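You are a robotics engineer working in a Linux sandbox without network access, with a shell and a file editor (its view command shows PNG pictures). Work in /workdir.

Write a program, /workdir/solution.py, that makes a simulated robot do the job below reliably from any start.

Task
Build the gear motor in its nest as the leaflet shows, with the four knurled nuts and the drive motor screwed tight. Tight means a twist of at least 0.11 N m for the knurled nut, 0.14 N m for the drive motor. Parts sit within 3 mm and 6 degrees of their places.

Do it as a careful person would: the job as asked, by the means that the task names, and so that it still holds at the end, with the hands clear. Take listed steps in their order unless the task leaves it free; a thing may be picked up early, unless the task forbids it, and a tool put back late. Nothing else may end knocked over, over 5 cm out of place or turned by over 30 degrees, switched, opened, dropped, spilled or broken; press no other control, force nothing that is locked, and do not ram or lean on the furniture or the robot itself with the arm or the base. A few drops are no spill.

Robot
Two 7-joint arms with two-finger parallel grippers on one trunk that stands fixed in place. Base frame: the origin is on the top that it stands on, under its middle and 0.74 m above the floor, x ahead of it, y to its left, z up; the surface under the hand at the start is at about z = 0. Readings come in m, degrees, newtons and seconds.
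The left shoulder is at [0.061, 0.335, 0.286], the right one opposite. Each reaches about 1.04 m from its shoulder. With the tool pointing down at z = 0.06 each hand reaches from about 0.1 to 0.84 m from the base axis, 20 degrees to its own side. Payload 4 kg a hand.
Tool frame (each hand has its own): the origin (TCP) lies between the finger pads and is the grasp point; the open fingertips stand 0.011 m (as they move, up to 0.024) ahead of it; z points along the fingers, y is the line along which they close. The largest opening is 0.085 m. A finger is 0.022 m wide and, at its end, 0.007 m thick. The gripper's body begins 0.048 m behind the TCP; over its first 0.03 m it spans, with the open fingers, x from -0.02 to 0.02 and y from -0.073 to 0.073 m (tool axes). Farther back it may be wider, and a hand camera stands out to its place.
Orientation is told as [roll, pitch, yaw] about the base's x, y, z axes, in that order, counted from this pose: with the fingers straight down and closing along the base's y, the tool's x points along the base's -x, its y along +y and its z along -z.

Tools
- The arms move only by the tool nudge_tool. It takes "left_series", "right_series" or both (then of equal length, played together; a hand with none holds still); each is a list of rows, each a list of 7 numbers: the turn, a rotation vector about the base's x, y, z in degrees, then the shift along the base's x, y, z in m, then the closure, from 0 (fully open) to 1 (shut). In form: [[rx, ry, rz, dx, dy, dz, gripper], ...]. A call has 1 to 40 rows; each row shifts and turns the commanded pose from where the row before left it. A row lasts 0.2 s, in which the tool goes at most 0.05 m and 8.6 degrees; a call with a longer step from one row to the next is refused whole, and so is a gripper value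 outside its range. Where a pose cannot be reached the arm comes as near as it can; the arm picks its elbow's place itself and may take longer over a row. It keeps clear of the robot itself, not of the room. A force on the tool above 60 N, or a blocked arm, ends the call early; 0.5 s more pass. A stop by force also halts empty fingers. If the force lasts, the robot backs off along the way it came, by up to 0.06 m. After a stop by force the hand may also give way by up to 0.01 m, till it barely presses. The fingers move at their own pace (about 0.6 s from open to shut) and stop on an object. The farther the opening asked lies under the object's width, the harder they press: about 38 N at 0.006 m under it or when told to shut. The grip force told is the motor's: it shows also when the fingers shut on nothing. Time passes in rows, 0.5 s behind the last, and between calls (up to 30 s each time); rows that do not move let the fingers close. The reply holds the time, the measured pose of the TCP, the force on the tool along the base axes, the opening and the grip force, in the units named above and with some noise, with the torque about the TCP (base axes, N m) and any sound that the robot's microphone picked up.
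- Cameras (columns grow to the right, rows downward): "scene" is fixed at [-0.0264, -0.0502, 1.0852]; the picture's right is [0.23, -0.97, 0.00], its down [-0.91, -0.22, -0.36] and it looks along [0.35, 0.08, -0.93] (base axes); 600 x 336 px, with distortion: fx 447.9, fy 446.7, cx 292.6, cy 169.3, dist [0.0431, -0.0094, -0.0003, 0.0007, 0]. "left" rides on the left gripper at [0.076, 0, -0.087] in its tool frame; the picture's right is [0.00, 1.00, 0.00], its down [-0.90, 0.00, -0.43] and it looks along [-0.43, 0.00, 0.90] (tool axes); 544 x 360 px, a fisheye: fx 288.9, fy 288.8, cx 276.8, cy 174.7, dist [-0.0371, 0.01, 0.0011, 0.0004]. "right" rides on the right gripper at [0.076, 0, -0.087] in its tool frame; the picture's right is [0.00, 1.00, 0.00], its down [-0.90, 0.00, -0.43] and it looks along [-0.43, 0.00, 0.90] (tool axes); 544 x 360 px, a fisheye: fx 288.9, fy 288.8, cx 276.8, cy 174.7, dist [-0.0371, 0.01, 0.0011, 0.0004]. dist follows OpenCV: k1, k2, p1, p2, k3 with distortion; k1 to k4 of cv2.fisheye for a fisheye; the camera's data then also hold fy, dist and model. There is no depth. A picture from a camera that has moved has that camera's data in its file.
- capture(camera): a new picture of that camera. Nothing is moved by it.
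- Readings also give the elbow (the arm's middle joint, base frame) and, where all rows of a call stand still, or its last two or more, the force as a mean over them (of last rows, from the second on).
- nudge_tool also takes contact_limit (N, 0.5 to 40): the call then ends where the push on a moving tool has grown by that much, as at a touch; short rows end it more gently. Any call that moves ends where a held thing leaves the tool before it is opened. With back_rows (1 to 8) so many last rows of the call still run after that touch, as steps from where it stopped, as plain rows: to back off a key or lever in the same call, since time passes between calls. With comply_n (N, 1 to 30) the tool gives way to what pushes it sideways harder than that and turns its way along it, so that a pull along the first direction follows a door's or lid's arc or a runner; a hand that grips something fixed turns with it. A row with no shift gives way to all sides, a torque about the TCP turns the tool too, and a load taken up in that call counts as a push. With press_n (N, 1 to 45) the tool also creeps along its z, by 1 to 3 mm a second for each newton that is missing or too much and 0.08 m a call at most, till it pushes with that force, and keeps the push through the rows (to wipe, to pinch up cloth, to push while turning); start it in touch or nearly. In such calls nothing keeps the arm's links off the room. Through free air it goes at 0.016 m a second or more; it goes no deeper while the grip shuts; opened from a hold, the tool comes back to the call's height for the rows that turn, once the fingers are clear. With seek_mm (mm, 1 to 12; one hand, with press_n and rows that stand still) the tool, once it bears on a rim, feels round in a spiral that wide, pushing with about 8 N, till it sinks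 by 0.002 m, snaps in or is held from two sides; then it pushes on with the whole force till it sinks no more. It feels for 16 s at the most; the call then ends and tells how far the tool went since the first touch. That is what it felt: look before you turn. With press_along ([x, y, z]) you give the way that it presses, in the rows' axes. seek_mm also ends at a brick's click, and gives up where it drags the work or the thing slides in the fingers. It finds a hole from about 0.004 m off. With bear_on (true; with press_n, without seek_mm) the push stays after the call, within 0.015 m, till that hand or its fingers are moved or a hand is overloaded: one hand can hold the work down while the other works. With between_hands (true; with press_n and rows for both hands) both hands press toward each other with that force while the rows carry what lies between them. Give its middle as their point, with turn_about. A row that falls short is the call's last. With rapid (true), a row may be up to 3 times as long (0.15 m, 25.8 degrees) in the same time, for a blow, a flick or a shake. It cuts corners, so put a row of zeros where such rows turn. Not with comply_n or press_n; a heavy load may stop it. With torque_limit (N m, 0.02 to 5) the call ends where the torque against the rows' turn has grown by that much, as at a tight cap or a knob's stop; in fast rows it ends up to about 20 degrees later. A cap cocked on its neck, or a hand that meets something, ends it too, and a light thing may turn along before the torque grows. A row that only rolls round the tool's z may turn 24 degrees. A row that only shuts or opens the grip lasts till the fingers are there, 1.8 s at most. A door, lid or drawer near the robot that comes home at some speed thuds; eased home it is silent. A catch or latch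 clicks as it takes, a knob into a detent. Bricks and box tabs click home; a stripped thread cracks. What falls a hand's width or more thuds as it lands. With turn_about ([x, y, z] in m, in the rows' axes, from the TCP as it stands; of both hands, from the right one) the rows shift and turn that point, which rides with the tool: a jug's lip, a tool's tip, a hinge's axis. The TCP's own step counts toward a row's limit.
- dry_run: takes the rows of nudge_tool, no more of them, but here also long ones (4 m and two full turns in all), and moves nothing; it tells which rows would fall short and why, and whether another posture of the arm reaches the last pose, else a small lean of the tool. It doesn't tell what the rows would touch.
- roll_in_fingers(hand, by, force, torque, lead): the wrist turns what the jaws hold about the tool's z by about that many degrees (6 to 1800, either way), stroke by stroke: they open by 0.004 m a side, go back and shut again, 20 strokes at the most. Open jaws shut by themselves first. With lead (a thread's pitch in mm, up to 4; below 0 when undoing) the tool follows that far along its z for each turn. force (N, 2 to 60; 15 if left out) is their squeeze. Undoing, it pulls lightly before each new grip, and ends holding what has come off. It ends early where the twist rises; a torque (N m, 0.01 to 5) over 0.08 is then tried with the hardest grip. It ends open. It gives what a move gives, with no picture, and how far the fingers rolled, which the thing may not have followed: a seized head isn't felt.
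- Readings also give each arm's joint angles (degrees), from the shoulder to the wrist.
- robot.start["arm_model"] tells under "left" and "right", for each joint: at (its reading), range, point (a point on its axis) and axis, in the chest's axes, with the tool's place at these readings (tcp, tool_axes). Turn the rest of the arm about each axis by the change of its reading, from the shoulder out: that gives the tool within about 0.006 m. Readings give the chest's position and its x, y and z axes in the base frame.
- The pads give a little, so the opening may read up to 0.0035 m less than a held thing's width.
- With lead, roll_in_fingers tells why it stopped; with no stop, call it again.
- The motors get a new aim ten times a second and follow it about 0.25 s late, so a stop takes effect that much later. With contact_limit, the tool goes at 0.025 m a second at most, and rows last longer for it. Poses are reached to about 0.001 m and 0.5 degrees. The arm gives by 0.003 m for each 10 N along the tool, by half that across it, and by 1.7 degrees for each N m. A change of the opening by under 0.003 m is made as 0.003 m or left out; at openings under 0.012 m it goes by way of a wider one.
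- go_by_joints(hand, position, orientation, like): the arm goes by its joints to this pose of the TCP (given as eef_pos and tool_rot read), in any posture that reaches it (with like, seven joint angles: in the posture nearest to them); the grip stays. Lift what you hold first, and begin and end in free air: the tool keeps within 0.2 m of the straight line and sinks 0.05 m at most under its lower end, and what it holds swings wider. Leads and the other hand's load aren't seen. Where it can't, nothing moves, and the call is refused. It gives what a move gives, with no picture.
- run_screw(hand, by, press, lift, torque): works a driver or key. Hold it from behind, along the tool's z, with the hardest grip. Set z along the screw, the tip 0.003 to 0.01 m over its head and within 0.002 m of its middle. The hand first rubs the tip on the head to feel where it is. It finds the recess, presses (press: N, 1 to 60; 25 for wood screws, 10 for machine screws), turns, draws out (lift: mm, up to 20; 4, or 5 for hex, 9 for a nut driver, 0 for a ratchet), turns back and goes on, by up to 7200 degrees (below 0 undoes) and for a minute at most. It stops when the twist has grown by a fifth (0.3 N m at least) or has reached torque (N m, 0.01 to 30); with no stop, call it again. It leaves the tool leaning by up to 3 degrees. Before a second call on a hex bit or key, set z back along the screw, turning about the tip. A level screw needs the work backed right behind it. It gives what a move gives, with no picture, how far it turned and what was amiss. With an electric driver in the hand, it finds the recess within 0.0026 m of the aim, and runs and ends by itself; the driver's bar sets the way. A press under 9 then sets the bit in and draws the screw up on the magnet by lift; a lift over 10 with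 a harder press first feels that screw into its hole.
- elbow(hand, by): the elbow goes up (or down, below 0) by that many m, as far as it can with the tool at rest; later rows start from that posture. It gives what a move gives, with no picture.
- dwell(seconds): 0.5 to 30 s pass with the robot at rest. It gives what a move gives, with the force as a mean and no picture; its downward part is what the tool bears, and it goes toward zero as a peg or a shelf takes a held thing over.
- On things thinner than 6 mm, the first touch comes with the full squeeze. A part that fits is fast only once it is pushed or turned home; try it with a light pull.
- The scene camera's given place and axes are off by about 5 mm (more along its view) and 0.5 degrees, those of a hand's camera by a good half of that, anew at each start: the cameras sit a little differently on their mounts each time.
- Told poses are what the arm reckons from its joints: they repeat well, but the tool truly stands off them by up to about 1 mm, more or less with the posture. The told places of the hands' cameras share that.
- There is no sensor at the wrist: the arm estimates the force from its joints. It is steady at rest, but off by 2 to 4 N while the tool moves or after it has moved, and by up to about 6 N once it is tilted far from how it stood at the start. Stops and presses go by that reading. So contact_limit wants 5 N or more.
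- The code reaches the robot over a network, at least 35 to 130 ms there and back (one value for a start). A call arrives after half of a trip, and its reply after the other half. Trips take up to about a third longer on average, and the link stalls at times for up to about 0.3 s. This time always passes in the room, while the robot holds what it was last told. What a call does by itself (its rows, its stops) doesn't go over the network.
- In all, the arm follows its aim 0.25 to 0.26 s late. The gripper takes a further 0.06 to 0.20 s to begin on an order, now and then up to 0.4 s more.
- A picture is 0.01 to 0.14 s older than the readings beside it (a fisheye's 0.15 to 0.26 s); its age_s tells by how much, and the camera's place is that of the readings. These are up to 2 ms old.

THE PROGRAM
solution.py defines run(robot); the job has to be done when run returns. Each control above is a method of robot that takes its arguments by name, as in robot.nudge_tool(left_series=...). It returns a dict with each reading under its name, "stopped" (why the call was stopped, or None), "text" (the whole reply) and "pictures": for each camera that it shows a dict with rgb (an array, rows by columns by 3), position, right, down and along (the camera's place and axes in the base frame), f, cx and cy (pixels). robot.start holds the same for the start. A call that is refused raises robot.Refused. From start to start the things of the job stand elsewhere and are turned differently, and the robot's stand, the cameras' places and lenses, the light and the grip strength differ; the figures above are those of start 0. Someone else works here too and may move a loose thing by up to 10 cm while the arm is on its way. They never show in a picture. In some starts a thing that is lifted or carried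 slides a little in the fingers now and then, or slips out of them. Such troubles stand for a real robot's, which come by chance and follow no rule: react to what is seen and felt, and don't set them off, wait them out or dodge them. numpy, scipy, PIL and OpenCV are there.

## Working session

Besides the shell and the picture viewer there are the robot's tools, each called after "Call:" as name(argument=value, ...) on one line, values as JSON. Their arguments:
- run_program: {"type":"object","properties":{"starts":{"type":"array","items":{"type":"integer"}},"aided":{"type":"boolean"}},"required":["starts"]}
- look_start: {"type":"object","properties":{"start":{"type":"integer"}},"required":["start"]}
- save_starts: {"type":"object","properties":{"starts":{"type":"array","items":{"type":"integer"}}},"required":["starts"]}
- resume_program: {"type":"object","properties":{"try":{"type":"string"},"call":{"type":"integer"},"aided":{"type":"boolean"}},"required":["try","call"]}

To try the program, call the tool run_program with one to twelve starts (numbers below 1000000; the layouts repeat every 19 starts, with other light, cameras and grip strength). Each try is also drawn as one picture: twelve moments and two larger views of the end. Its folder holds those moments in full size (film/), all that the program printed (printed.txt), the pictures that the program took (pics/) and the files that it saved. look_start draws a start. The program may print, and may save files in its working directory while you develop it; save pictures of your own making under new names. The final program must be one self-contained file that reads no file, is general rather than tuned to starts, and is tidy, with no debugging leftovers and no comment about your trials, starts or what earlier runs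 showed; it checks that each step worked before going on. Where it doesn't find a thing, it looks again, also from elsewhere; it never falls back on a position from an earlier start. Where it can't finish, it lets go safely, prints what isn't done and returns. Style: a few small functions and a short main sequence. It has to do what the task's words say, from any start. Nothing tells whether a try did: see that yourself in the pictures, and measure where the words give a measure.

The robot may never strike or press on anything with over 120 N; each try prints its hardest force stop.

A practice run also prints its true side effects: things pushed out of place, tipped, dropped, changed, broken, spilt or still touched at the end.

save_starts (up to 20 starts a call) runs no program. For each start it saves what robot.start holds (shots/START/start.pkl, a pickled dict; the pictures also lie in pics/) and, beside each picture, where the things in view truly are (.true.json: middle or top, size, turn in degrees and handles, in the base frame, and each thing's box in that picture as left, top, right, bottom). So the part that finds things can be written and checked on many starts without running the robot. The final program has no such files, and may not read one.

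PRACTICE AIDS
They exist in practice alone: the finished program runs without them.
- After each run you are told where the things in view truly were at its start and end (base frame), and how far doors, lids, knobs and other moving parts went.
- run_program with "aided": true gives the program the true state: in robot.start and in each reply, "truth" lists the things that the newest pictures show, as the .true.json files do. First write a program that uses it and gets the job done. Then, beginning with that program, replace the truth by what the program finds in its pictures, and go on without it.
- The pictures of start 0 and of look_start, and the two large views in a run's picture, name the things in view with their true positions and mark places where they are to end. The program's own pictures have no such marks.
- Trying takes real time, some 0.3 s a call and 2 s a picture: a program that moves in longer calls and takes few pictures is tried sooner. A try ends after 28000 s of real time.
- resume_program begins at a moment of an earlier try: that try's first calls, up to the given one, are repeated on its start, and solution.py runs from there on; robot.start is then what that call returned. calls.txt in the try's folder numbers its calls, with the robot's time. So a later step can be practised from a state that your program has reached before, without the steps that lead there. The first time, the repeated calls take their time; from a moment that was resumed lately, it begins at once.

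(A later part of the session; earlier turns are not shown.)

View /workdir/v/a.png

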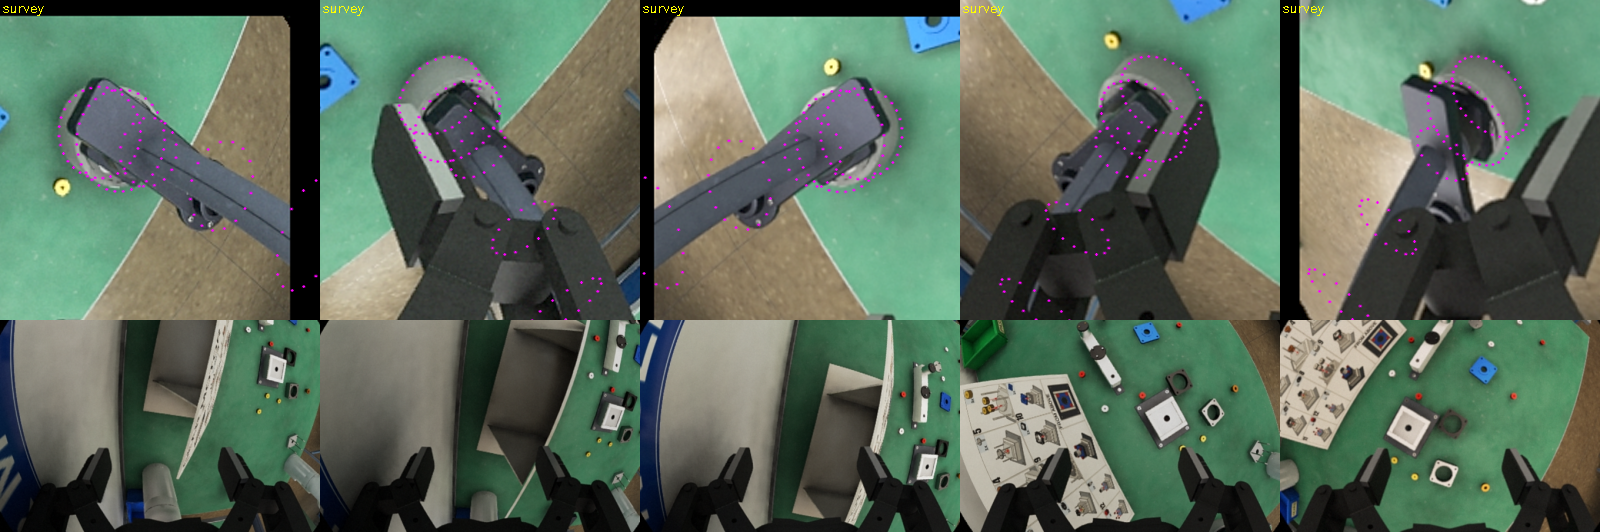

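```bash
cd /workdir; ls; wc -l *.py; cat core.py
```

```text
core.py
det.py
dev.py
exp1.py
fit1.py
fit2.py
lib0.py
mon.py
montage.py
pics
r.py
restore.py
runs
s.py
sh.py
shots
solution.py
start0
sv.py
t1.py
t2.py
truth.py
v
viewlog.py
vis0.py
  211 core.py
   72 det.py
   12 dev.py
  131 exp1.py
   32 fit1.py
   38 fit2.py
   41 lib0.py
   14 mon.py
   15 montage.py
   19 r.py
    7 restore.py
   10 s.py
    9 sh.py
  380 solution.py
   21 sv.py
   23 t1.py
   21 t2.py
   17 truth.py
   30 viewlog.py
   52 vis0.py
 1155 total
import numpy as np
import cv2
from scipy.spatial.transform import Rotation

MM = 1e-3


def wrap(angle, period=360.0):
    return (angle + period / 2) % period - period / 2


def pose(position=(0, 0, 0), yaw=0.0, turn=(0, 0, 0)):
    """4x4 pose: a rotation vector (degrees) in its own axes, then a yaw, then a shift."""
    T = np.eye(4)
    T[:3, :3] = (Rotation.from_rotvec([0, 0, yaw], degrees=True) * Rotation.from_rotvec(turn, degrees=True)).as_matrix()
    T[:3, 3] = position
    return T


def raised(T, dz):
    return pose((0, 0, dz)) @ T


def yaw_of(T):
    return np.degrees(np.arctan2(-T[0, 1], T[1, 1]))


def apply(T, points):
    return np.asarray(points) @ T[:3, :3].T + T[:3, 3]


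def difference(goal, now):
    """Turn (degrees) and shift that lead from one pose to another, as in a row."""
    turn = Rotation.from_matrix(goal[:3, :3] @ now[:3, :3].T).as_rotvec(degrees=True)
    return np.r_[turn, goal[:3, 3] - now[:3, 3]]


inv = np.linalg.inv


# outlines: rows of (x, y, z, nx, ny, nz, polarity)
def circle(r, z=0.0, at=(0, 0), n=32, sign=0):
    t = np.arange(n) * 2 * np.pi / n
    c, s, o = np.cos(t), np.sin(t), np.ones(n)
    return np.c_[(at[0] + r * c) * MM, (at[1] + r * s) * MM, z * o * MM, c, s, 0 * o, sign * o]


def square(half, z=0.0, n=10, sign=0, span=0.8):
    side = np.array([[half * MM, u * half * MM, z * MM, 1, 0, 0, sign] for u in np.linspace(-span, span, n)])
    return np.vstack([moved(side, pose(yaw=a)) for a in (0, 90, 180, 270)])


def moved(outline, T):
    return np.c_[apply(T, outline[:, :3]), outline[:, 3:6] @ T[:3, :3].T, outline[:, 6]]


NOMINAL_MOUNT = pose((-0.076, 0, 0.087), turn=(0, -25.5, 0)) @ np.array([[0, 1, 0, 0], [1, 0, 0, 0], [0, 0, -1, 0], [0, 0, 0, 1.0]])


class View:
    def __init__(self, picture, arm):
        self.arm, self.hand, self.width = arm, arm.pose, arm.width
        self.focal = np.array([picture['f'], picture['fy']])
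        self.centre = np.array([picture['cx'], picture['cy']])
        self.dist = np.array(picture['dist'])
        self.raw = picture['rgb']
        self.rgb = cv2.GaussianBlur(self.raw.astype(np.float32), (0, 0), 0.8)

    @property
    def camera(self):
        return self.hand @ self.arm.mount

    def project(self, points):
        q = apply(inv(self.camera), points)
        r = np.maximum(np.hypot(q[..., 0], q[..., 1]), 1e-9)
        angle = np.arctan2(r, q[..., 2])
        bent = angle * np.polyval([*self.dist[::-1], 1], np.minimum(angle, 1.3) ** 2)
        return q[..., :2] * (bent / r)[..., None] * self.focal + self.centre

    def sample(self, uv, image=None):
        uv = uv.astype(np.float32)
        return cv2.remap(self.rgb if image is None else image, uv[..., 0], uv[..., 1], cv2.INTER_CUBIC)

    def edges(self, outline, reach):
        uv = self.project(outline[:, :3])
        along = self.project(outline[:, :3] + 1e-4 * np.cross(outline[:, 3:6], [0, 0, 1])) - uv
        along /= np.linalg.norm(along, axis=1, keepdims=True) + 1e-12
        across = along[:, ::-1] * [1, -1]
        across *= np.sign(((self.project(outline[:, :3] + 1e-4 * outline[:, 3:6]) - uv) * across).sum(1))[:, None]
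        steps = np.arange(-reach - 1, reach + 1.01, 0.25)
        line = uv[:, None] + steps[:, None] * across[:, None]
        profile = sum(self.sample(line + k * along[:, None]) for k in (-0.7, 0, 0.7)) / 3
        change = profile[:, 4:] - profile[:, :-4]
        slope = np.linalg.norm(change, axis=2) * (change.sum(2) * outline[:, 6:7] >= 0)
        i, k = slope[:, 2:-2].argmax(1) + 2, np.arange(len(uv))
        before, peak, after = slope[k, i - 2], slope[k, i], slope[k, i + 2]
        offset = steps[i + 2] + np.clip(0.25 * (before - after) / np.minimum(before - 2 * peak + after, -1e-6), -0.5, 0.5)
        weight = (peak >= np.maximum(before, after)) * np.clip((peak - 3) / 10, 0, 1)
        return uv + offset[:, None] * across, across, weight


def solve(views, place, sigma, reaches):
    """Robust edge fit. place(x) gives the outline for the unknowns x, whose prior spread is sigma."""
    sigma = np.array(sigma, float)
    x = np.zeros(len(sigma))
    for reach in reaches:
        found = [v.edges(place(x * sigma), reach) for v in views]

        def misfit(x):
            points = place(x * sigma)[:, :3]
            return np.concatenate([((v.project(points) - q) * n).sum(1) for v, (q, n, _) in zip(views, found)])
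        strength = np.concatenate([f[2] for f in found])
        for _ in range(4):
            r = misfit(x)
            J = np.stack([(misfit(x + d) - r) / 1e-3 for d in 1e-3 * np.eye(len(x))], 1)
            w = strength / (1 + (r / (0.3 * reach)) ** 2)
            x -= np.linalg.solve(J.T @ (w[:, None] * J) + np.eye(len(x)), J.T @ (w * r) + x)
    r = misfit(x)
    place(x * sigma)
    return x * sigma, float(np.mean((strength > 0.1) & (abs(r) < 0.8)))


def fit(views, outline, guess, sigma=(3, 3, 1, 0, 0, 3), reaches=(4, 2.5, 1.5, 1.5)):
    def shifted(x):
        return guess @ pose(x[:3] * MM, x[5], (x[3], x[4], 0))
    x, quality = solve(views, lambda x: moved(outline, shifted(x)), sigma, reaches)
    return shifted(x), quality


def tip_length(width):
    return np.sqrt(0.0575 ** 2 - (width / 2 - 0.0057) ** 2) - 0.0335


class Arm:
    def __init__(self, robot, side, state):
        self.robot, self.side, self.state = robot, side, state
        self.shoulder = np.array([0.06, 0.33 if side == 'left' else -0.33])
        self.mount = NOMINAL_MOUNT
        self.closure = 0.0

    @property
    def pose(self):
        T = pose(self.state[self.side + '_eef_pos'])
        T[:3, :3] = Rotation.from_euler('xyz', self.state[self.side + '_tool_rot'], degrees=True).as_matrix()
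        return T

    @property
    def width(self):
        return self.state[self.side + '_width']

    @property
    def force(self):
        return np.array(self.state[self.side + '_ft_force'])

    def call(self, tool, **arguments):
        reply = getattr(self.robot, tool)(**arguments)
        self.state.update(reply)
        return reply

    def play(self, steps, **options):
        rows = [[*map(float, step), self.closure] for step in steps]
        for i in range(0, len(rows), 40):
            stopped = self.call('nudge_tool', **{self.side + '_series': rows[i:i + 40]}, **options)['stopped']
            if stopped:
                return stopped

    def go(self, *goals, step=0.03, **options):
        steps, now = [], self.pose
        for goal in goals:
            d = difference(goal, now)
            n = int(max(np.linalg.norm(d[:3]) / 8, np.linalg.norm(d[3:]) / step)) + 1
            steps, now = steps + [d / n] * n, goal
        return self.play(steps, **options)

    def settle(self, goal, within=0.25, tries=10):
        for i in range(tries):
            d = difference(goal, self.pose)
            turned = abs(d[:3]).max() > 0.32
            if np.linalg.norm(d[3:5]) < within * MM and abs(d[5]) < 0.6 * MM and not turned:
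                break
            hop = np.array([0, 0, 1.2 * turned, 0, 0, 2.5 * MM])
            d[:3] *= turned
            self.play([d * (0.9 if np.linalg.norm(d[3:]) > 1.2 * MM else 0.5) + hop, -hop])
        return i

    def bearing(self, point):
        return np.degrees(np.arctan2(*(point[:2] - self.shoulder)[::-1]))

    def twist(self, T):
        return wrap(yaw_of(T) - self.bearing(T[:3, 3]) - 180)

    def travel(self, goal, height=0.16):
        now = self.pose
        ends = []
        for T in (now, goal):
            lean = Rotation.from_matrix((pose(yaw=-yaw_of(T)) @ T)[:3, :3]).as_rotvec(degrees=True)
            ends.append(np.r_[np.linalg.norm(T[:2, 3] - self.shoulder), self.bearing(T[:3, 3]), max(T[2, 3], height), self.twist(T), lean])
        change = ends[1] - ends[0]
        n = int(max(abs(change[0]) / 0.03, abs(change[1]) / 3.5, abs(change[2]) / 0.03, abs(change[1] + change[3]) / 7.5)) + 1
        way = []
        for r, a, z, twist, *lean in np.linspace(*ends, n + 1):
            way.append(pose((*(self.shoulder + r * np.array([np.cos(np.radians(a)), np.sin(np.radians(a))])), z), a + twist + 180, lean))
        return self.go(*way, goal, step=0.048)

    def open_to(self, width):
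        self.closure = float(np.clip(1 - width / 0.085, 0, 1))
        self.play([np.zeros(6)])

    def look(self):
        self.call('dwell', seconds=0.5)
        return View(self.robot.capture(camera=self.side)['pictures'][self.side], self)
```

```bash
cd /workdir; cat exp1.py; cat dev.py
```

```text
TOUCH=False
CORNERS=[(a*22,b*22) for a in (1,-1) for b in (1,-1)]
HOLES=np.vstack([circle(2.3,0,c,12,1) for c in CORNERS])
NEST=np.vstack([square(39.1,3.6,n=6,sign=-1),square(28.5,3.6,n=6),circle(7.8,0,n=64,sign=1)])
PINS=[(13*np.cos(a),13*np.sin(a)) for a in np.radians([0,120,240])]
# outline (origin at top face), top height, width, tips below top, symmetry
K={'output flange':(np.vstack([square(28),circle(8,sign=1)]),16,56,9,90),
'bronze bush':(np.vstack([circle(11),circle(4.2,sign=1,n=20)]),18,22,3.5,0),
'output carrier':(circle(19,n=48),43.5,38,6,0),
'brass planet gear':(np.vstack([circle(8),circle(2,sign=1,n=16)]),10,16,4,0),
'white planet gear':(np.vstack([circle(8),circle(2,sign=1,n=16)]),10,16,4,0),
'grey ring gear':(np.vstack([square(28),circle(21.7),HOLES]),23,56,16,90),
'black ring gear':(np.vstack([square(28),circle(21.7),HOLES]),16,56,12,90),
'motor plate':(np.vstack([square(28),circle(8.4,1.7,sign=1),HOLES]),9,56,7,90),
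'knurled nut':(np.vstack([circle(7.3),circle(2,sign=1,n=16)]),14,15,10,0),
'motor':(circle(14.5,n=48),100,29,22,0),
'black carrier':(circle(19,n=48),51,38,3.5,0),
}
def calibrate(arm,nest):
    views=[]
    base=arm.bearing(nest[:3,3])+180
    for tw,z,dx in ((-135,0.07,0),(-90,0.18,0.07),(-45,0.07,0),(0,0.18,0),(45,0.07,0),(90,0.18,0.07),(135,0.07,0),(135,0.18,0)):
        arm.travel(pose((nest[0,3],nest[1,3],z),base+tw)@pose((dx,0,0)),0.12); views.append(arm.look())
    arm.open_to(0.02)
    T=pose(nest[:3,3]+[0,0,0.03],180); arm.travel(T,0.12)
    arm.play([[0,0,0,0,0,-0.002]]*8,contact_limit=5)
    z=arm.pose[2,3]-tip_length(arm.width)
    arm.go(raised(T,0.08)); arm.open_to(0.085)
    guess=nest.copy(); guess[2,3]=z
    def place(x):
        arm.mount=pose(x[:3]*MM)@NOMINAL_MOUNT@pose(turn=x[3:6])
        return moved(NEST,guess@pose((x[6]*MM,x[7]*MM,0),x[8]))
    x,q=solve(views,place,[3,3,3,.4,.4,.4,5,5,3],(9,6,4,2,1.5,1.5))
    arm.nest=guess@pose((x[6]*MM,x[7]*MM,0),x[8])
    print('calib',arm.side,np.round(x,3).tolist(),z,q); note('calib',views,NEST,arm.nest)
def pick(arm,name,xy,yaw,gyaw):
    outline,top,w,below,sym=K[name]
    T=pose((*xy,top*MM),yaw)
    G=pose((*xy,0.15),gyaw)
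    arm.open_to(0.085)
    arm.travel(G@pose((0.076,0,0)),0.15); v1=arm.look()
    T,q1=fit([v1],outline,T,(3,3,0,0,0,3 if sym else 0))
    if sym: gyaw+=wrap(yaw_of(T)-gyaw,sym)
    hov=max(top*MM+0.045,0.095 if 'flange' in name else 0)
    arm.travel(pose((*T[:2,3],hov),gyaw),0.15); v2=arm.look()
    T,q=fit([v1,v2],outline,T,(3,3,2,0,0,3 if sym else 0)); note('pre '+name,[v1,v2],outline,T)
    if sym: gyaw+=wrap(yaw_of(T)-gyaw,sym)
    G=pose(T[:3,3]+[0,0,tip_length(w*MM)-below*MM],gyaw)
    arm.open_to(w*MM+0.010)
    if top<30 and TOUCH:
        arm.go(pose((*G[:2,3],tip_length(arm.width)+0.004),gyaw),step=0.015)
        arm.play([[0,0,0,0,0,-0.002]]*5,contact_limit=5)
        zt=arm.pose[2,3]-tip_length(arm.width); print('   table',zt*1000,'vision',T[2,3]*1000-top)
        G[2,3]+=zt+top*MM-T[2,3]; T[2,3]=zt+top*MM
    else: arm.go(raised(G,0.003),step=0.015)
    n=arm.settle(G,0.4)
    arm.open_to(w*MM-0.007)
    held=inv(arm.pose)@T
    print('pick',name,show(T),q1,q,'n',n,'w',arm.width,arm.state[arm.side+'_finger_force'],arm.force)
    held=pose((held[0,3],0,held[2,3]),np.round(yaw_of(held)/90)*90 if sym else yaw_of(held),Rotation.from_matrix(arm.pose[:3,:3].T).as_rotvec(degrees=True)*0)
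    arm.go(raised(G,0.04),step=0.01); v=arm.look()
    vis=outline[(abs(moved(outline,held)[:,1])<w*MM/2*0.8)|(abs(moved(outline,held)[:,0])>0.016)]
    M,q=fit([v],vis,v.hand@held,(2,2,0,0,0,2 if sym else 0)); note('held '+name,[v],vis,M)
    print('   held',show(held),'| seen',show(inv(v.hand)@M),q)
    arm.held=inv(v.hand)@M if top<30 and not sym else held; arm.vis=vis; arm.w=w*MM
    return held
def insert(arm,seat,entry,depth,gyaw,limit=8):
    """seat: pose of the part's top face when home. entry: height above home where contact can first occur"""
    seat=pose(seat[:3,3],gyaw+yaw_of(arm.held))
    G=seat@inv(arm.held)
    arm.travel(raised(G,entry+0.006),max(0.16,G[2,3]+entry+0.02))
    v=arm.look(); note('over',[v],arm.vis,v.hand@arm.held)
    rep=lambda t,s=None: print('   ',t,difference(arm.pose,G)*[1,1,1,1e3,1e3,1e3],arm.force,s and s[:30])
    for attempt in range(3):
        n=arm.settle(raised(G,entry+0.002)); rep(f'entry {n}')
        k=int((entry+0.002-depth)/0.0025)+1
        s=arm.play([[0,0,0,0,0,-(arm.pose[2,3]-G[2,3]-depth)/k]]*k,contact_limit=limit); rep('end',s)
        if arm.pose[2,3]-G[2,3]<max(entry-0.003,depth+0.0015) and (s or arm.force[2]<2 or depth<0): break
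    else:
        r=arm.call('nudge_tool',**{arm.side+'_series':[[0]*6+[arm.closure]]*3},press_n=limit,seek_mm=3); rep('seek'); print(extra(r))
    return G
def release(arm):
    arm.open_to(arm.w+0.006); arm.play([[0,0,0,0,0,0.02]]*4); arm.open_to(0.085)
    v=arm.look(); note('after',[v])
def truth(robot,name,i=0):
    t=[t for t in robot.start['truth'] if t['name']==name][i]
    return t['centre'][:2],t['yaw']
def ready(arm,p):
    sg=1 if arm.side=='right' else -1
    b=arm.bearing(np.array(p))
    arm.call('go_by_joints',hand=arm.side,position=list(p),orientation=[0,0,float(wrap(b+180))],like=[float(sg*b),20,0,100,0,60,0])
def park(arm):
    p=np.array([0.36,np.sign(arm.shoulder[1])*0.4,0.25]); arm.travel(pose(p,arm.bearing(p)+180),0.2)

from scipy.ndimage import gaussian_filter1d
def pin_yaw(views,T):
    ang=np.radians(np.arange(0,360,0.25)); z=np.arange(1.5,9.1,0.75)
    P=np.stack(np.broadcast_arrays(13*np.cos(ang)[:,None],13*np.sin(ang)[:,None],z[None]),-1)*MM+T[:3,3]
    tot=0;each=[]
    for v in views:
        side=np.cross(P-v.camera[:3,3],[0,0,1]); side/=np.linalg.norm(side,axis=-1,keepdims=True)
        at=lambda s: v.sample(v.project(P+s*MM*side))
        edge=lambda s: np.linalg.norm(at(s+0.4)-at(s-0.4),axis=-1)
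        e=gaussian_filter1d(np.sqrt(edge(1.75)*edge(-1.75)).mean(1).reshape(3,-1).sum(0),6,mode='wrap'); tot=tot+e; each.append(e.argmax()/4)
    print('   pins',each,tot.argmax()/4)
    return tot.argmax()/4
def see_pins(arm,z):
    N=arm.nest; views=[]; b=arm.bearing(N[:3,3])+180
    for tw in (-120,-40,40,120):
        arm.travel(pose((*N[:2,3],0.125),b+tw),0.125); views.append(arm.look())
    T,q=fit(views,circle(19,n=48),raised(N,z*MM),(0.3,0.3,2,0,0,0)); print('   disc',show(T),q)
    a=pin_yaw(views,T); T=pose(T[:3,3],a)
    note('pins',views,np.vstack([circle(19)]+[circle(1.75,h,p,8) for p in PINS for h in (0,9)]),T)
    return T
def planet_yaw(arm,p):
    best=[]
    for y in range(0,360,5):
        G=pose(p,y)
        if abs(arm.twist(G))>100: continue
        S=abs(apply(inv(G)@arm.nest,[[a*MM,b*MM,0] for a,b in CORNERS])[:,:2])*1000
        best.append((min(np.linalg.norm(np.maximum(S-e,0),axis=1).min() for e in ([11,19],[8,24]))-2,y))
    print('   clearance',max(best)); return max(best)[1]
def push(arm,z,force,yaw,xy=None):
    arm.open_to(0.0); G=pose((*(arm.nest[:2,3] if xy is None else xy),arm.nest[2,3]+z*MM+tip_length(0)),yaw)
    arm.travel(raised(G,0.06)); arm.go(raised(G,0.02)); arm.play([[0,0,0,0,0,-0.002]]*12,contact_limit=6)
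    print('   push touch',(arm.pose[2,3]-G[2,3])*1000)
    for f in force:
        arm.play([np.zeros(6)]*8,press_n=f); print('   press',f,(arm.pose[2,3]-G[2,3])*1000,arm.force,arm.state.get('sound'),[k for k in arm.state if 'heard' in k or 'sound' in k])
    arm.go(raised(G,0.08))

def extra(r): return [l for l in r['text'].split('\n') if not l.startswith(('left_','right_','chest','t:')) and 'joints allow' not in l]

# ---- development helpers
import pickle
np.set_printoptions(suppress=True, precision=2, linewidth=200)
LOG = []
def note(tag, views, outline=None, T=None):
    for v in views:
        LOG.append(dict(tag=tag, raw=v.raw, hand=v.hand, mount=v.arm.mount, width=v.width, side=v.arm.side, outline=outline, T=None if T is None else T.copy()))
def dump():
    pickle.dump(LOG, open('log.pkl', 'wb'))
def show(T):
    return f'{T[:3,3]*1000} yaw {yaw_of(T):.2f} tilt {np.degrees(T[:2,2])}'
```

```bash
cd /workdir; cat det.py; cat sv.py; cat r.py; cat truth.py; cat viewlog.py
```

```text
from sv import *
from functools import cached_property
MAT,RED,GOLD,BLUE,GREY,BRIGHT,DARK=range(7)
CELL=0.002
GRID=np.dstack(np.meshgrid(np.arange(-0.1,1.02,CELL),np.arange(-0.64,0.64,CELL),indexing='ij'))
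def colours(view):
    rgb=cv2.GaussianBlur(view.raw.astype(np.float32),(0,0),0.6)
    log=np.log(rgb+8); u,v=log[...,1]-log[...,0],log[...,1]-log[...,2]
    green=(u>0.3)&(u<0.85)&(v>0.1)&(v<0.55)
    u,v=u-np.median(u[green])+0.56,v-np.median(v[green])+0.31
    light=rgb.max(2)/np.median(rgb[green,1])
    mat=(u>0.28)&(v>0.05)&(v<0.6)
    red=(u<-0.3)&(v<0.25-0.3*u)
    gold=(v>0.42)&(u<0.25)&~red
    blue=(v<-0.2)&(u>0.3)
    grey=(u<0.28)&~red&~gold
    return np.dstack([mat,red,gold,blue,grey,grey&(light>0.75),grey&(light<0.7)]).astype(np.float32)
rows,cols=np.mgrid[:360,:544]
CLEAR=((np.hypot(cols-277,rows-175)<285)&((rows<212)|((abs(cols-277)<85)&(rows<335)))).astype(np.float32)
CLEAR=cv2.erode(CLEAR,np.ones((7,7)),borderValue=0)
def plan(views,z,channels,power=8):
    P=np.dstack([GRID,np.full(GRID.shape[:2],z*MM)]); tot=0; W=0
    for v in views:
        uv=v.project(P).astype(np.float32); d=v.camera[:3,3]-P; r=np.linalg.norm(d,axis=-1)
        w=cv2.remap(CLEAR,uv,None,cv2.INTER_NEAREST)*(d[...,2]/r)**power
        tot=tot+cv2.remap(v.cls[...,channels],uv,None,cv2.INTER_LINEAR)*w[...,None]; W=W+w
    return tot/np.maximum(W,1e-6)[...,None],W
def band(image,r0,r1):
    n=int(r1*MM/CELL)+1; r=np.hypot(*np.mgrid[-n:n+1,-n:n+1])*CELL/MM
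    k=np.clip(np.minimum(r-r0,r1-r)/2+0.5,0,1); return cv2.filter2D(image.astype(np.float32),-1,k/k.sum())
# z, colour, hole, solid from..to, outside from..to
KINDS={'knurled nut':(13,RED,0,(-2,6.5),(10,14)),
'brass planet gear':(10,GOLD,0,(-2,7),(10,13)),
'white planet gear':(10,BRIGHT,0,(2.5,7),(11,15)),
'bronze bush':(18,GOLD,0,(5.5,10),(14,18)),
'motor plate':(9,BLUE,6,(11,26),(41,46)),
'black ring gear':(16,DARK,18,(23,27),(41,46)),
'grey ring gear':(23,GREY,18,(23,27),(41,46)),
'output flange':(16,GREY,0,(11,26),(41,46)),
'output carrier':(44,GREY,0,(-2,17),(22,27)),
'black carrier':(50,DARK,0,(-2,17),(22,27)),
'drive motor':(83,DARK,0,(-2,12),(16,21)),
'nest':(35,BRIGHT,0,(11,37),(54,60))}
def score(views,name):
    z,c,hole,solid,out=KINDS[name]
    A,W=plan(views,z,[c,MAT]); a,mat=A[...,0],A[...,1]
    s=band(a,*solid)-band(a,*out)
    if hole: s-=band(a,-2,hole)
    s*=np.minimum(1,0.3+2*band(mat,out[1],out[1]+30))
    return s*(W>1e-3)
def peaks(s,n,gap):
    s=s.copy(); out=[]
    for _ in range(n):
        i=np.unravel_index(s.argmax(),s.shape); out.append((GRID[i],s[i])); s[np.linalg.norm(GRID-GRID[i],axis=-1)<gap*MM]=-1
    return out
if __name__=='__main__':
    import collections; D=collections.defaultdict(list)
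    for i in eval(sys.argv[1]):
        V=views(run_of(i)); T=things(i)
        for v in V: v.cls=colours(v)
        bc=[t for t in T if t['name']=='black carrier'][0]; B=pose(bc['centre'],bc['yaw']+92)
        T=T+[dict(name='drive motor',centre=apply(B,[0,-0.066,0])),dict(name='nest',centre=apply(B,[-0.06,0.215,0]))]
        for name,k in KINDS.items():
            tr=[np.array(t['centre'][:2]) for t in T if t['name']==name]; n=len(tr)+(name=='knurled nut')
            P=peaks(score(V,name),n+3,k[4][1])
            good=[(s,min(np.linalg.norm(p-t) for t in tr)) for p,s in P if min(np.linalg.norm(p-t) for t in tr)<0.012]
            bad=[(p,s) for p,s in P if min(np.linalg.norm(p-t) for t in tr)>=0.012][name=='knurled nut':]
            lo=min(g[0] for g in good) if len(good)==len(tr) else 0
            near=min(T,key=lambda t:np.linalg.norm(bad[0][0]-t['centre'][:2])); what=near['name'] if np.linalg.norm(bad[0][0]-near['centre'][:2])<0.03 else np.round(bad[0][0],2)
            D[name].append((lo,bad[0][1],max([g[1] for g in good] or [0])))
            if lo<bad[0][1]+0.08: print(i,name,'true %.2f false %.2f'%(lo,bad[0][1]),what)
    for n,L in D.items(): L=np.array(L); print(n,'true',np.round(np.percentile(L[:,0],[0,10,50]),2),'false',np.round(np.percentile(L[:,1],[50,100]),2),'err',L[:,2].max().round(4))
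from viewlog import *
import glob,time
from truth import things
def run_of(i): return glob.glob(f'runs/02[01]_start{i}')[0][5:]
def chroma(rgb):
    l=np.log(rgb+8.0); return l[...,1]-l[...,0], l[...,1]-l[...,2]
def ortho(V,z,X):
    P=np.dstack([*X,np.full(X[0].shape,z)])
    C=[];W=[]
    for v in V:
        uv=v.project(P); ok=(uv[...,0]>8)&(uv[...,0]<536)&(uv[...,1]>4)&(uv[...,1]<212)&(np.linalg.norm(uv-v.centre,axis=-1)<290)
        C.append(v.sample(uv)); d=v.camera[:3,3]-P; W.append(ok*(d[...,2]/np.linalg.norm(d,axis=-1))**12)
    return np.array(C),np.array(W)
if __name__=='__main__':
  X=np.meshgrid(np.arange(1.0,-0.1,-0.003),np.arange(0.62,-0.62,-0.003),indexing='ij')
  T=[]
  for i in range(19):
    V=views(run_of(i)); C,W=ortho(V,0.01,X)
    k=W.argmax(0); im=np.take_along_axis(C,k[None,...,None],0)[0]*(W.max(0)>0)[...,None]
    im=np.ascontiguousarray(np.clip(im,0,255).astype(np.uint8)[...,::-1]); cv2.putText(im,str(i),(5,20),0,0.7,(0,255,255),2); T.append(cv2.resize(im,None,fx=0.76,fy=0.76,interpolation=cv2.INTER_AREA))
  sheet(T,5)
import time
def run(robot):
  try:
    t0=time.time()
    state=dict(robot.start); L=Arm(robot,'left',state); R=Arm(robot,'right',state)
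    def spot(arm,r,b,z,twist=0,tilt=0):
        b=b*(-1 if arm.side=='left' else 1)
        return pose((*(arm.shoulder+r*np.array([np.cos(np.radians(b)),np.sin(np.radians(b))])),z),b+180+twist,(0,tilt,0))
    for a in (L,R):
        a.go(raised(a.pose,0.35-a.pose[2,3]),step=0.045)
    for a in (L,R):
        ready(a,[float(c) for c in spot(a,0.3,-35,0.35)[:3,3]])
    note('x',[]); sc=robot.capture(camera='scene')
    for a in (L,R):
        for r,b,tilt in [(0.24,-35,0),(0.22,15,0),(0.24,65,0),(0.42,55,0),(0.42,25,0),(0.42,-10,0),(0.45,-5,25),(0.48,30,25)]:
            s=a.travel(spot(a,r,b,0.31,0,tilt),0.31); v=a.look(); note('survey',[v])
        a.travel(spot(a,0.3,-35,0.31),0.31)
    print('real',t0,time.time()-t0)
  finally: dump()
import json,glob
def things(i):
    T={}
    for c in ['scene','left','right']:
        for t in json.load(open(f'shots/{i}/pics/000_{c}.true.json'))['things']:
            T[(t['name'],tuple(t['centre']))]=t
    return list(T.values())
if __name__=='__main__':
    import collections
    D=collections.defaultdict(list)
    for i in range(19):
        for t in things(i): D[t['name']].append((i,t))
    import numpy as np
    for n,L in D.items():
        C=np.array([t['centre'] for i,t in L])
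        print(n,len(L),C.min(0),C.max(0),set(tuple(t['size']) for i,t in L),set(t['tilt'] for i,t in L),set(tuple(t['foot_top_z']) for i,t in L), set(k for i,t in L for k in t))
    import matplotlib
import sys,pickle
from core import *
class A: pass
def views(run):
    out=[]
    for e in pickle.load(open(f'runs/{run}/log.pkl','rb')):
        a=A(); a.pose=e['hand']; a.width=e['width']; a.mount=e['mount']; a.side=e['side']
        v=View(dict(rgb=e['raw'],f=288.9,fy=288.8,cx=276.8,cy=174.7,dist=[-0.0371,0.01,0.0011,0.0004]),a); v.e=e; v.tag=e['tag']; out.append(v)
    return out
def tile(v,outline=None,T=None,S=300,centre=None,half=None,label=''):
    if outline is not None:
        uv=v.project(moved(outline,T)[:,:3]); m=uv.mean(0); s=max(np.ptp(uv,axis=0))*0.5+14
    else: uv=[]; m=np.array([274,185]); s=100
    if centre is not None: m=v.project(np.array(centre))
    if half: s=half
    k=S/2/s; A=np.array([[k,0,S/2-k*m[0]],[0,k,S/2-k*m[1]]])
    im=cv2.warpAffine(v.raw[:,:,::-1],A,(S,S),flags=cv2.INTER_CUBIC); im=(255*(im/255.)**0.75).astype(np.uint8)
    for u in uv: cv2.circle(im,tuple(int(round(c*8)) for c in A@[*u,1]),6,(255,0,255),-1,cv2.LINE_AA,3)
    cv2.putText(im,label or v.tag,(2,12),0,0.42,(0,255,255),1)
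    return im
def sheet(T,cols=6,out='v/a.png'):
    T=list(T)
    while len(T)%cols: T.append(T[0]*0)
    cv2.imwrite(out,np.vstack([np.hstack(T[i:i+cols]) for i in range(0,len(T),cols)]))
if __name__=='__main__':
    V=views(sys.argv[1]); idx=list(range(len(V)))
    print(len(V))
    if len(sys.argv)>2: idx=eval(sys.argv[2],dict(V=V,idx=idx))
    S=int(sys.argv[3]) if len(sys.argv)>3 else 260
    sheet([tile(V[i],V[i].e['outline'],V[i].e['T'],S,label=f'{i} {V[i].tag}') for i in idx],1600//S)
```

```bash
cd /workdir; ls runs; ls start0/pics; cat shots/0/pics/000_scene.true.json | head -c 3000; echo; cat runs/019*/printed.txt | head -60
```

```text
002_start1
003_start0
004_start0
005_start0
006_start0
007_start0
008_start0
009_start0
010_start0
011_start0
012_start0
013_start0
014_start0
015_start0
016_start0
017_start0
018_start0
019_start0
020_start0
020_start1
020_start10
020_start11
020_start2
020_start3
020_start4
020_start5
020_start6
020_start7
020_start8
020_start9
021_start12
021_start13
021_start14
021_start15
021_start16
021_start17
021_start18
000_left.json
000_left.png
000_right.json
000_right.png
000_scene.json
000_scene.png
{"time_s": 0.0, "things": [{"name": "output flange", "centre": [0.24, 0.224, 0.036], "size": [0.056, 0.056, 0.071], "yaw": -173.0, "tilt": 0, "foot_top_z": [0.0, 0.071], "box": [200, 186, 228, 216]}, {"name": "bronze bush", "centre": [0.384, 0.192, 0.009], "size": [0.022, 0.021, 0.018], "yaw": 31.0, "tilt": 0, "foot_top_z": [0.0, 0.018], "box": [239, 150, 248, 159]}, {"name": "output carrier", "centre": [0.249, 0.065, 0.027], "size": [0.038, 0.038, 0.053], "yaw": -43.0, "tilt": 0, "foot_top_z": [0.0, 0.053], "box": [269, 203, 284, 218]}, {"name": "black carrier", "centre": [0.4, -0.215, 0.049], "size": [0.038, 0.038, 0.024], "yaw": -92.0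, "tilt": 0, "foot_top_z": [0.037, 0.061], "box": [394, 171, 410, 186]}, {"name": "brass planet gear", "centre": [0.378, 0.245, 0.005], "size": [0.016, 0.015, 0.01], "yaw": 144.0, "tilt": 0, "foot_top_z": [0.0, 0.01], "box": [220, 150, 227, 156]}, {"name": "brass planet gear", "centre": [0.32, -0.141, 0.005], "size": [0.016, 0.015, 0.01], "yaw": 169.0, "tilt": 0, "foot_top_z": [0.0, 0.01], "box": [360, 203, 368, 210]}, {"name": "brass planet gear", "centre": [0.25, 0.136, 0.005], "size": [0.016, 0.015, 0.01], "yaw": -12.0, "tilt": 0, "foot_top_z": [0.0, 0.01], "box": [247, 204, 253, 212]}, {"name": "white planet gear", "centre": [0.38, 0.078, 0.005], "size": [0.016, 0.015, 0.01], "yaw": -46.0, "tilt": 0, "foot_top_z": [0.0, 0.01], "box": [282, 162, 289, 169]}, {"name": "white planet gear", "centre": [0.353, -0.272, 0.005], "size": [0.016, 0.015, 0.01], "yaw": 84.0, "tilt": 0, "foot_top_z": [0.0, 0.01], "box": [415, 203, 422, 210]}, {"name": "white planet gear", "centre": [0.188, -0.28, 0.005], "size": [0.016, 0.015, 0.01], "yaw": -100.0, "tilt": 0, "foot_top_z": [0.0, 0.01], "box": [408, 268, 416, 276]}, {"name": "grey ring gear", "centre": [0.305, 0.426, 0.012], "size": [0.056, 0.056, 0.023], "yaw": -25.0, "tilt": 0, "foot_top_z": [0.0, 0.023], "box": [132, 147, 163, 177]}, {"name": "black ring gear", "centre": [0.247, -0.348, 0.008], "size": [0.056, 0.056, 0.016], "yaw": -36.0, "tilt": 0, "foot_top_z": [0.0, 0.016], "box": [427, 238, 457, 271]}, {"name": "motor plate", "centre": [0.505, -0.27, 0.006], "size": [0.056, 0.056, 0.011], "yaw": -43.0, "tilt": 0, "foot_top_z": [0.0, 0.011], "box": [410, 139, 440, 166]}, {"name": "knurled nut", "centre": [0.36, -0.456, 0.007], "size": [0.015, 0.014, 0.014], "yaw": -91.0, "tilt": 0, "foot_top_z": [0.0, 0.014]}, {"name": "knurled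 nut", "centre": [0.415, -0.09, 0.007], "size": [0.015, 0.014, 0.014], "yaw": -4.0, "tilt": 0, "foot_top_z": [0.0, 0.014], "box": [348, 164, 355, 171]}, {"name": "knurled nut", "centre": [0.182, -0.158, 0.007], "size": [0.015, 0.014, 0.014], "yaw": -150.0, "tilt": 0, "foot_top_z": [0.0, 0.014], "box": [357, 258, 365, 265]}]}
[('motor pla', [0.34, 0.0, 0.093], 91.0, [0.087, 0.098]), ('knurled n', [0.362, -0.021, 0.104], 115.0, [0.097, 0.111]), ('knurled n', [0.415, -0.09, 0.007], -4.0, [0.0, 0.014]), ('knurled n', [0.182, -0.158, 0.007], -150.0, [0.0, 0.014]), ('knurled n', [0.318, -0.023, 0.103], -64.0, [0.096, 0.11]), ('drive mot', [0.34, 0.0, 0.108], 101.0, [0.077, 0.138]), ('gear moto', [0.643, 0.131, 0.133], -93.0, [0.0, 0.265])]
{'by': 90, 'lead': 1.0, 'torque': 0.14} ['fingers rolled: 2.0', 'strokes: 2', 'stopped: the twist at the wrist rose to the torque asked for'] 1474.5
[('motor pla', [0.34, 0.0, 0.093], 90.0, [0.087, 0.098]), ('knurled n', [0.362, -0.022, 0.104], 114.0, [0.097, 0.111]), ('knurled n', [0.415, -0.09, 0.007], -4.0, [0.0, 0.014]), ('knurled n', [0.182, -0.158, 0.007], -150.0, [0.0, 0.014]), ('knurled n', [0.318, -0.022, 0.103], -65.0, [0.096, 0.11]), ('drive mot', [0.34, 0.0, 0.108], 98.0, [0.077, 0.138]), ('gear moto', [0.643, 0.131, 0.133], -93.0, [0.0, 0.265])]
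{'by': 90, 'lead': 1.0, 'torque': 0.2} ['fingers rolled: 2.0', 'strokes: 2', 'stopped: the twist at the wrist rose to the torque asked for'] 1486.3
[('motor pla', [0.34, 0.0, 0.093], 90.0, [0.087, 0.098]), ('knurled n', [0.362, -0.022, 0.104], 114.0, [0.097, 0.111]), ('knurled n', [0.415, -0.09, 0.007], -4.0, [0.0, 0.014]), ('knurled n', [0.182, -0.158, 0.007], -150.0, [0.0, 0.014]), ('knurled n', [0.318, -0.022, 0.103], -65.0, [0.096, 0.11]), ('drive mot', [0.34, 0.0, 0.108], 98.0, [0.077, 0.138]), ('gear moto', [0.643, 0.131, 0.133], -93.0, [0.0, 0.265])]
{'by': 90, 'lead': 1.0, 'torque': 0.3} ['fingers rolled: 2.0', 'strokes: 2', 'stopped: the twist at the wrist rose to the torque asked for'] 1498.1
[('motor pla', [0.34, -0.001, 0.093], 90.0, [0.087, 0.098]), ('knurled n', [0.362, -0.022, 0.104], 114.0, [0.097, 0.111]), ('knurled n', [0.415, -0.09, 0.007], -4.0, [0.0, 0.014]), ('knurled n', [0.182, -0.158, 0.007], -150.0, [0.0, 0.014]), ('knurled n', [0.318, -0.022, 0.103], -65.0, [0.096, 0.11]), ('drive mot', [0.34, -0.001, 0.108], 97.0, [0.077, 0.138]), ('gear moto', [0.643, 0.131, 0.133], -93.0, [0.0, 0.265])]
{'by': 90, 'lead': 1.0, 'torque': 0.45} ['fingers rolled: 15.0', 'strokes: 2', 'stopped: the twist at the wrist rose to the torque asked for'] 1516.0
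[('motor pla', [0.34, 0.0, 0.093], 90.0, [0.087, 0.098]), ('knurled n', [0.362, -0.021, 0.104], 114.0, [0.097, 0.111]), ('knurled n', [0.415, -0.09, 0.007], -4.0, [0.0, 0.014]), ('knurled n', [0.182, -0.158, 0.007], -150.0, [0.0, 0.014]), ('knurled n', [0.318, -0.022, 0.103], -64.0, [0.096, 0.11]), ('drive mot', [0.34, 0.0, 0.108], 98.0, [0.077, 0.138]), ('gear moto', [0.643, 0.131, 0.133], -93.0, [0.0, 0.265])]
{'by': 90, 'lead': 1.0, 'torque': 0.7} ['fingers rolled: 90.0', 'strokes: 2'] 1538.0
[('motor pla', [0.34, 0.0, 0.093], 88.0, [0.087, 0.098]), ('knurled n', [0.361, -0.023, 0.104], 112.0, [0.097, 0.111]), ('knurled n', [0.415, -0.09, 0.007], -4.0, [0.0, 0.014]), ('knurled n', [0.182, -0.158, 0.007], -150.0, [0.0, 0.014]), ('knurled n', [0.317, -0.021, 0.103], -67.0, [0.096, 0.11]), ('drive mot', [0.34, 0.0, 0.108], 95.0, [0.077, 0.138]), ('gear moto', [0.643, 0.131, 0.133], -93.0, [0.0, 0.265])]
```

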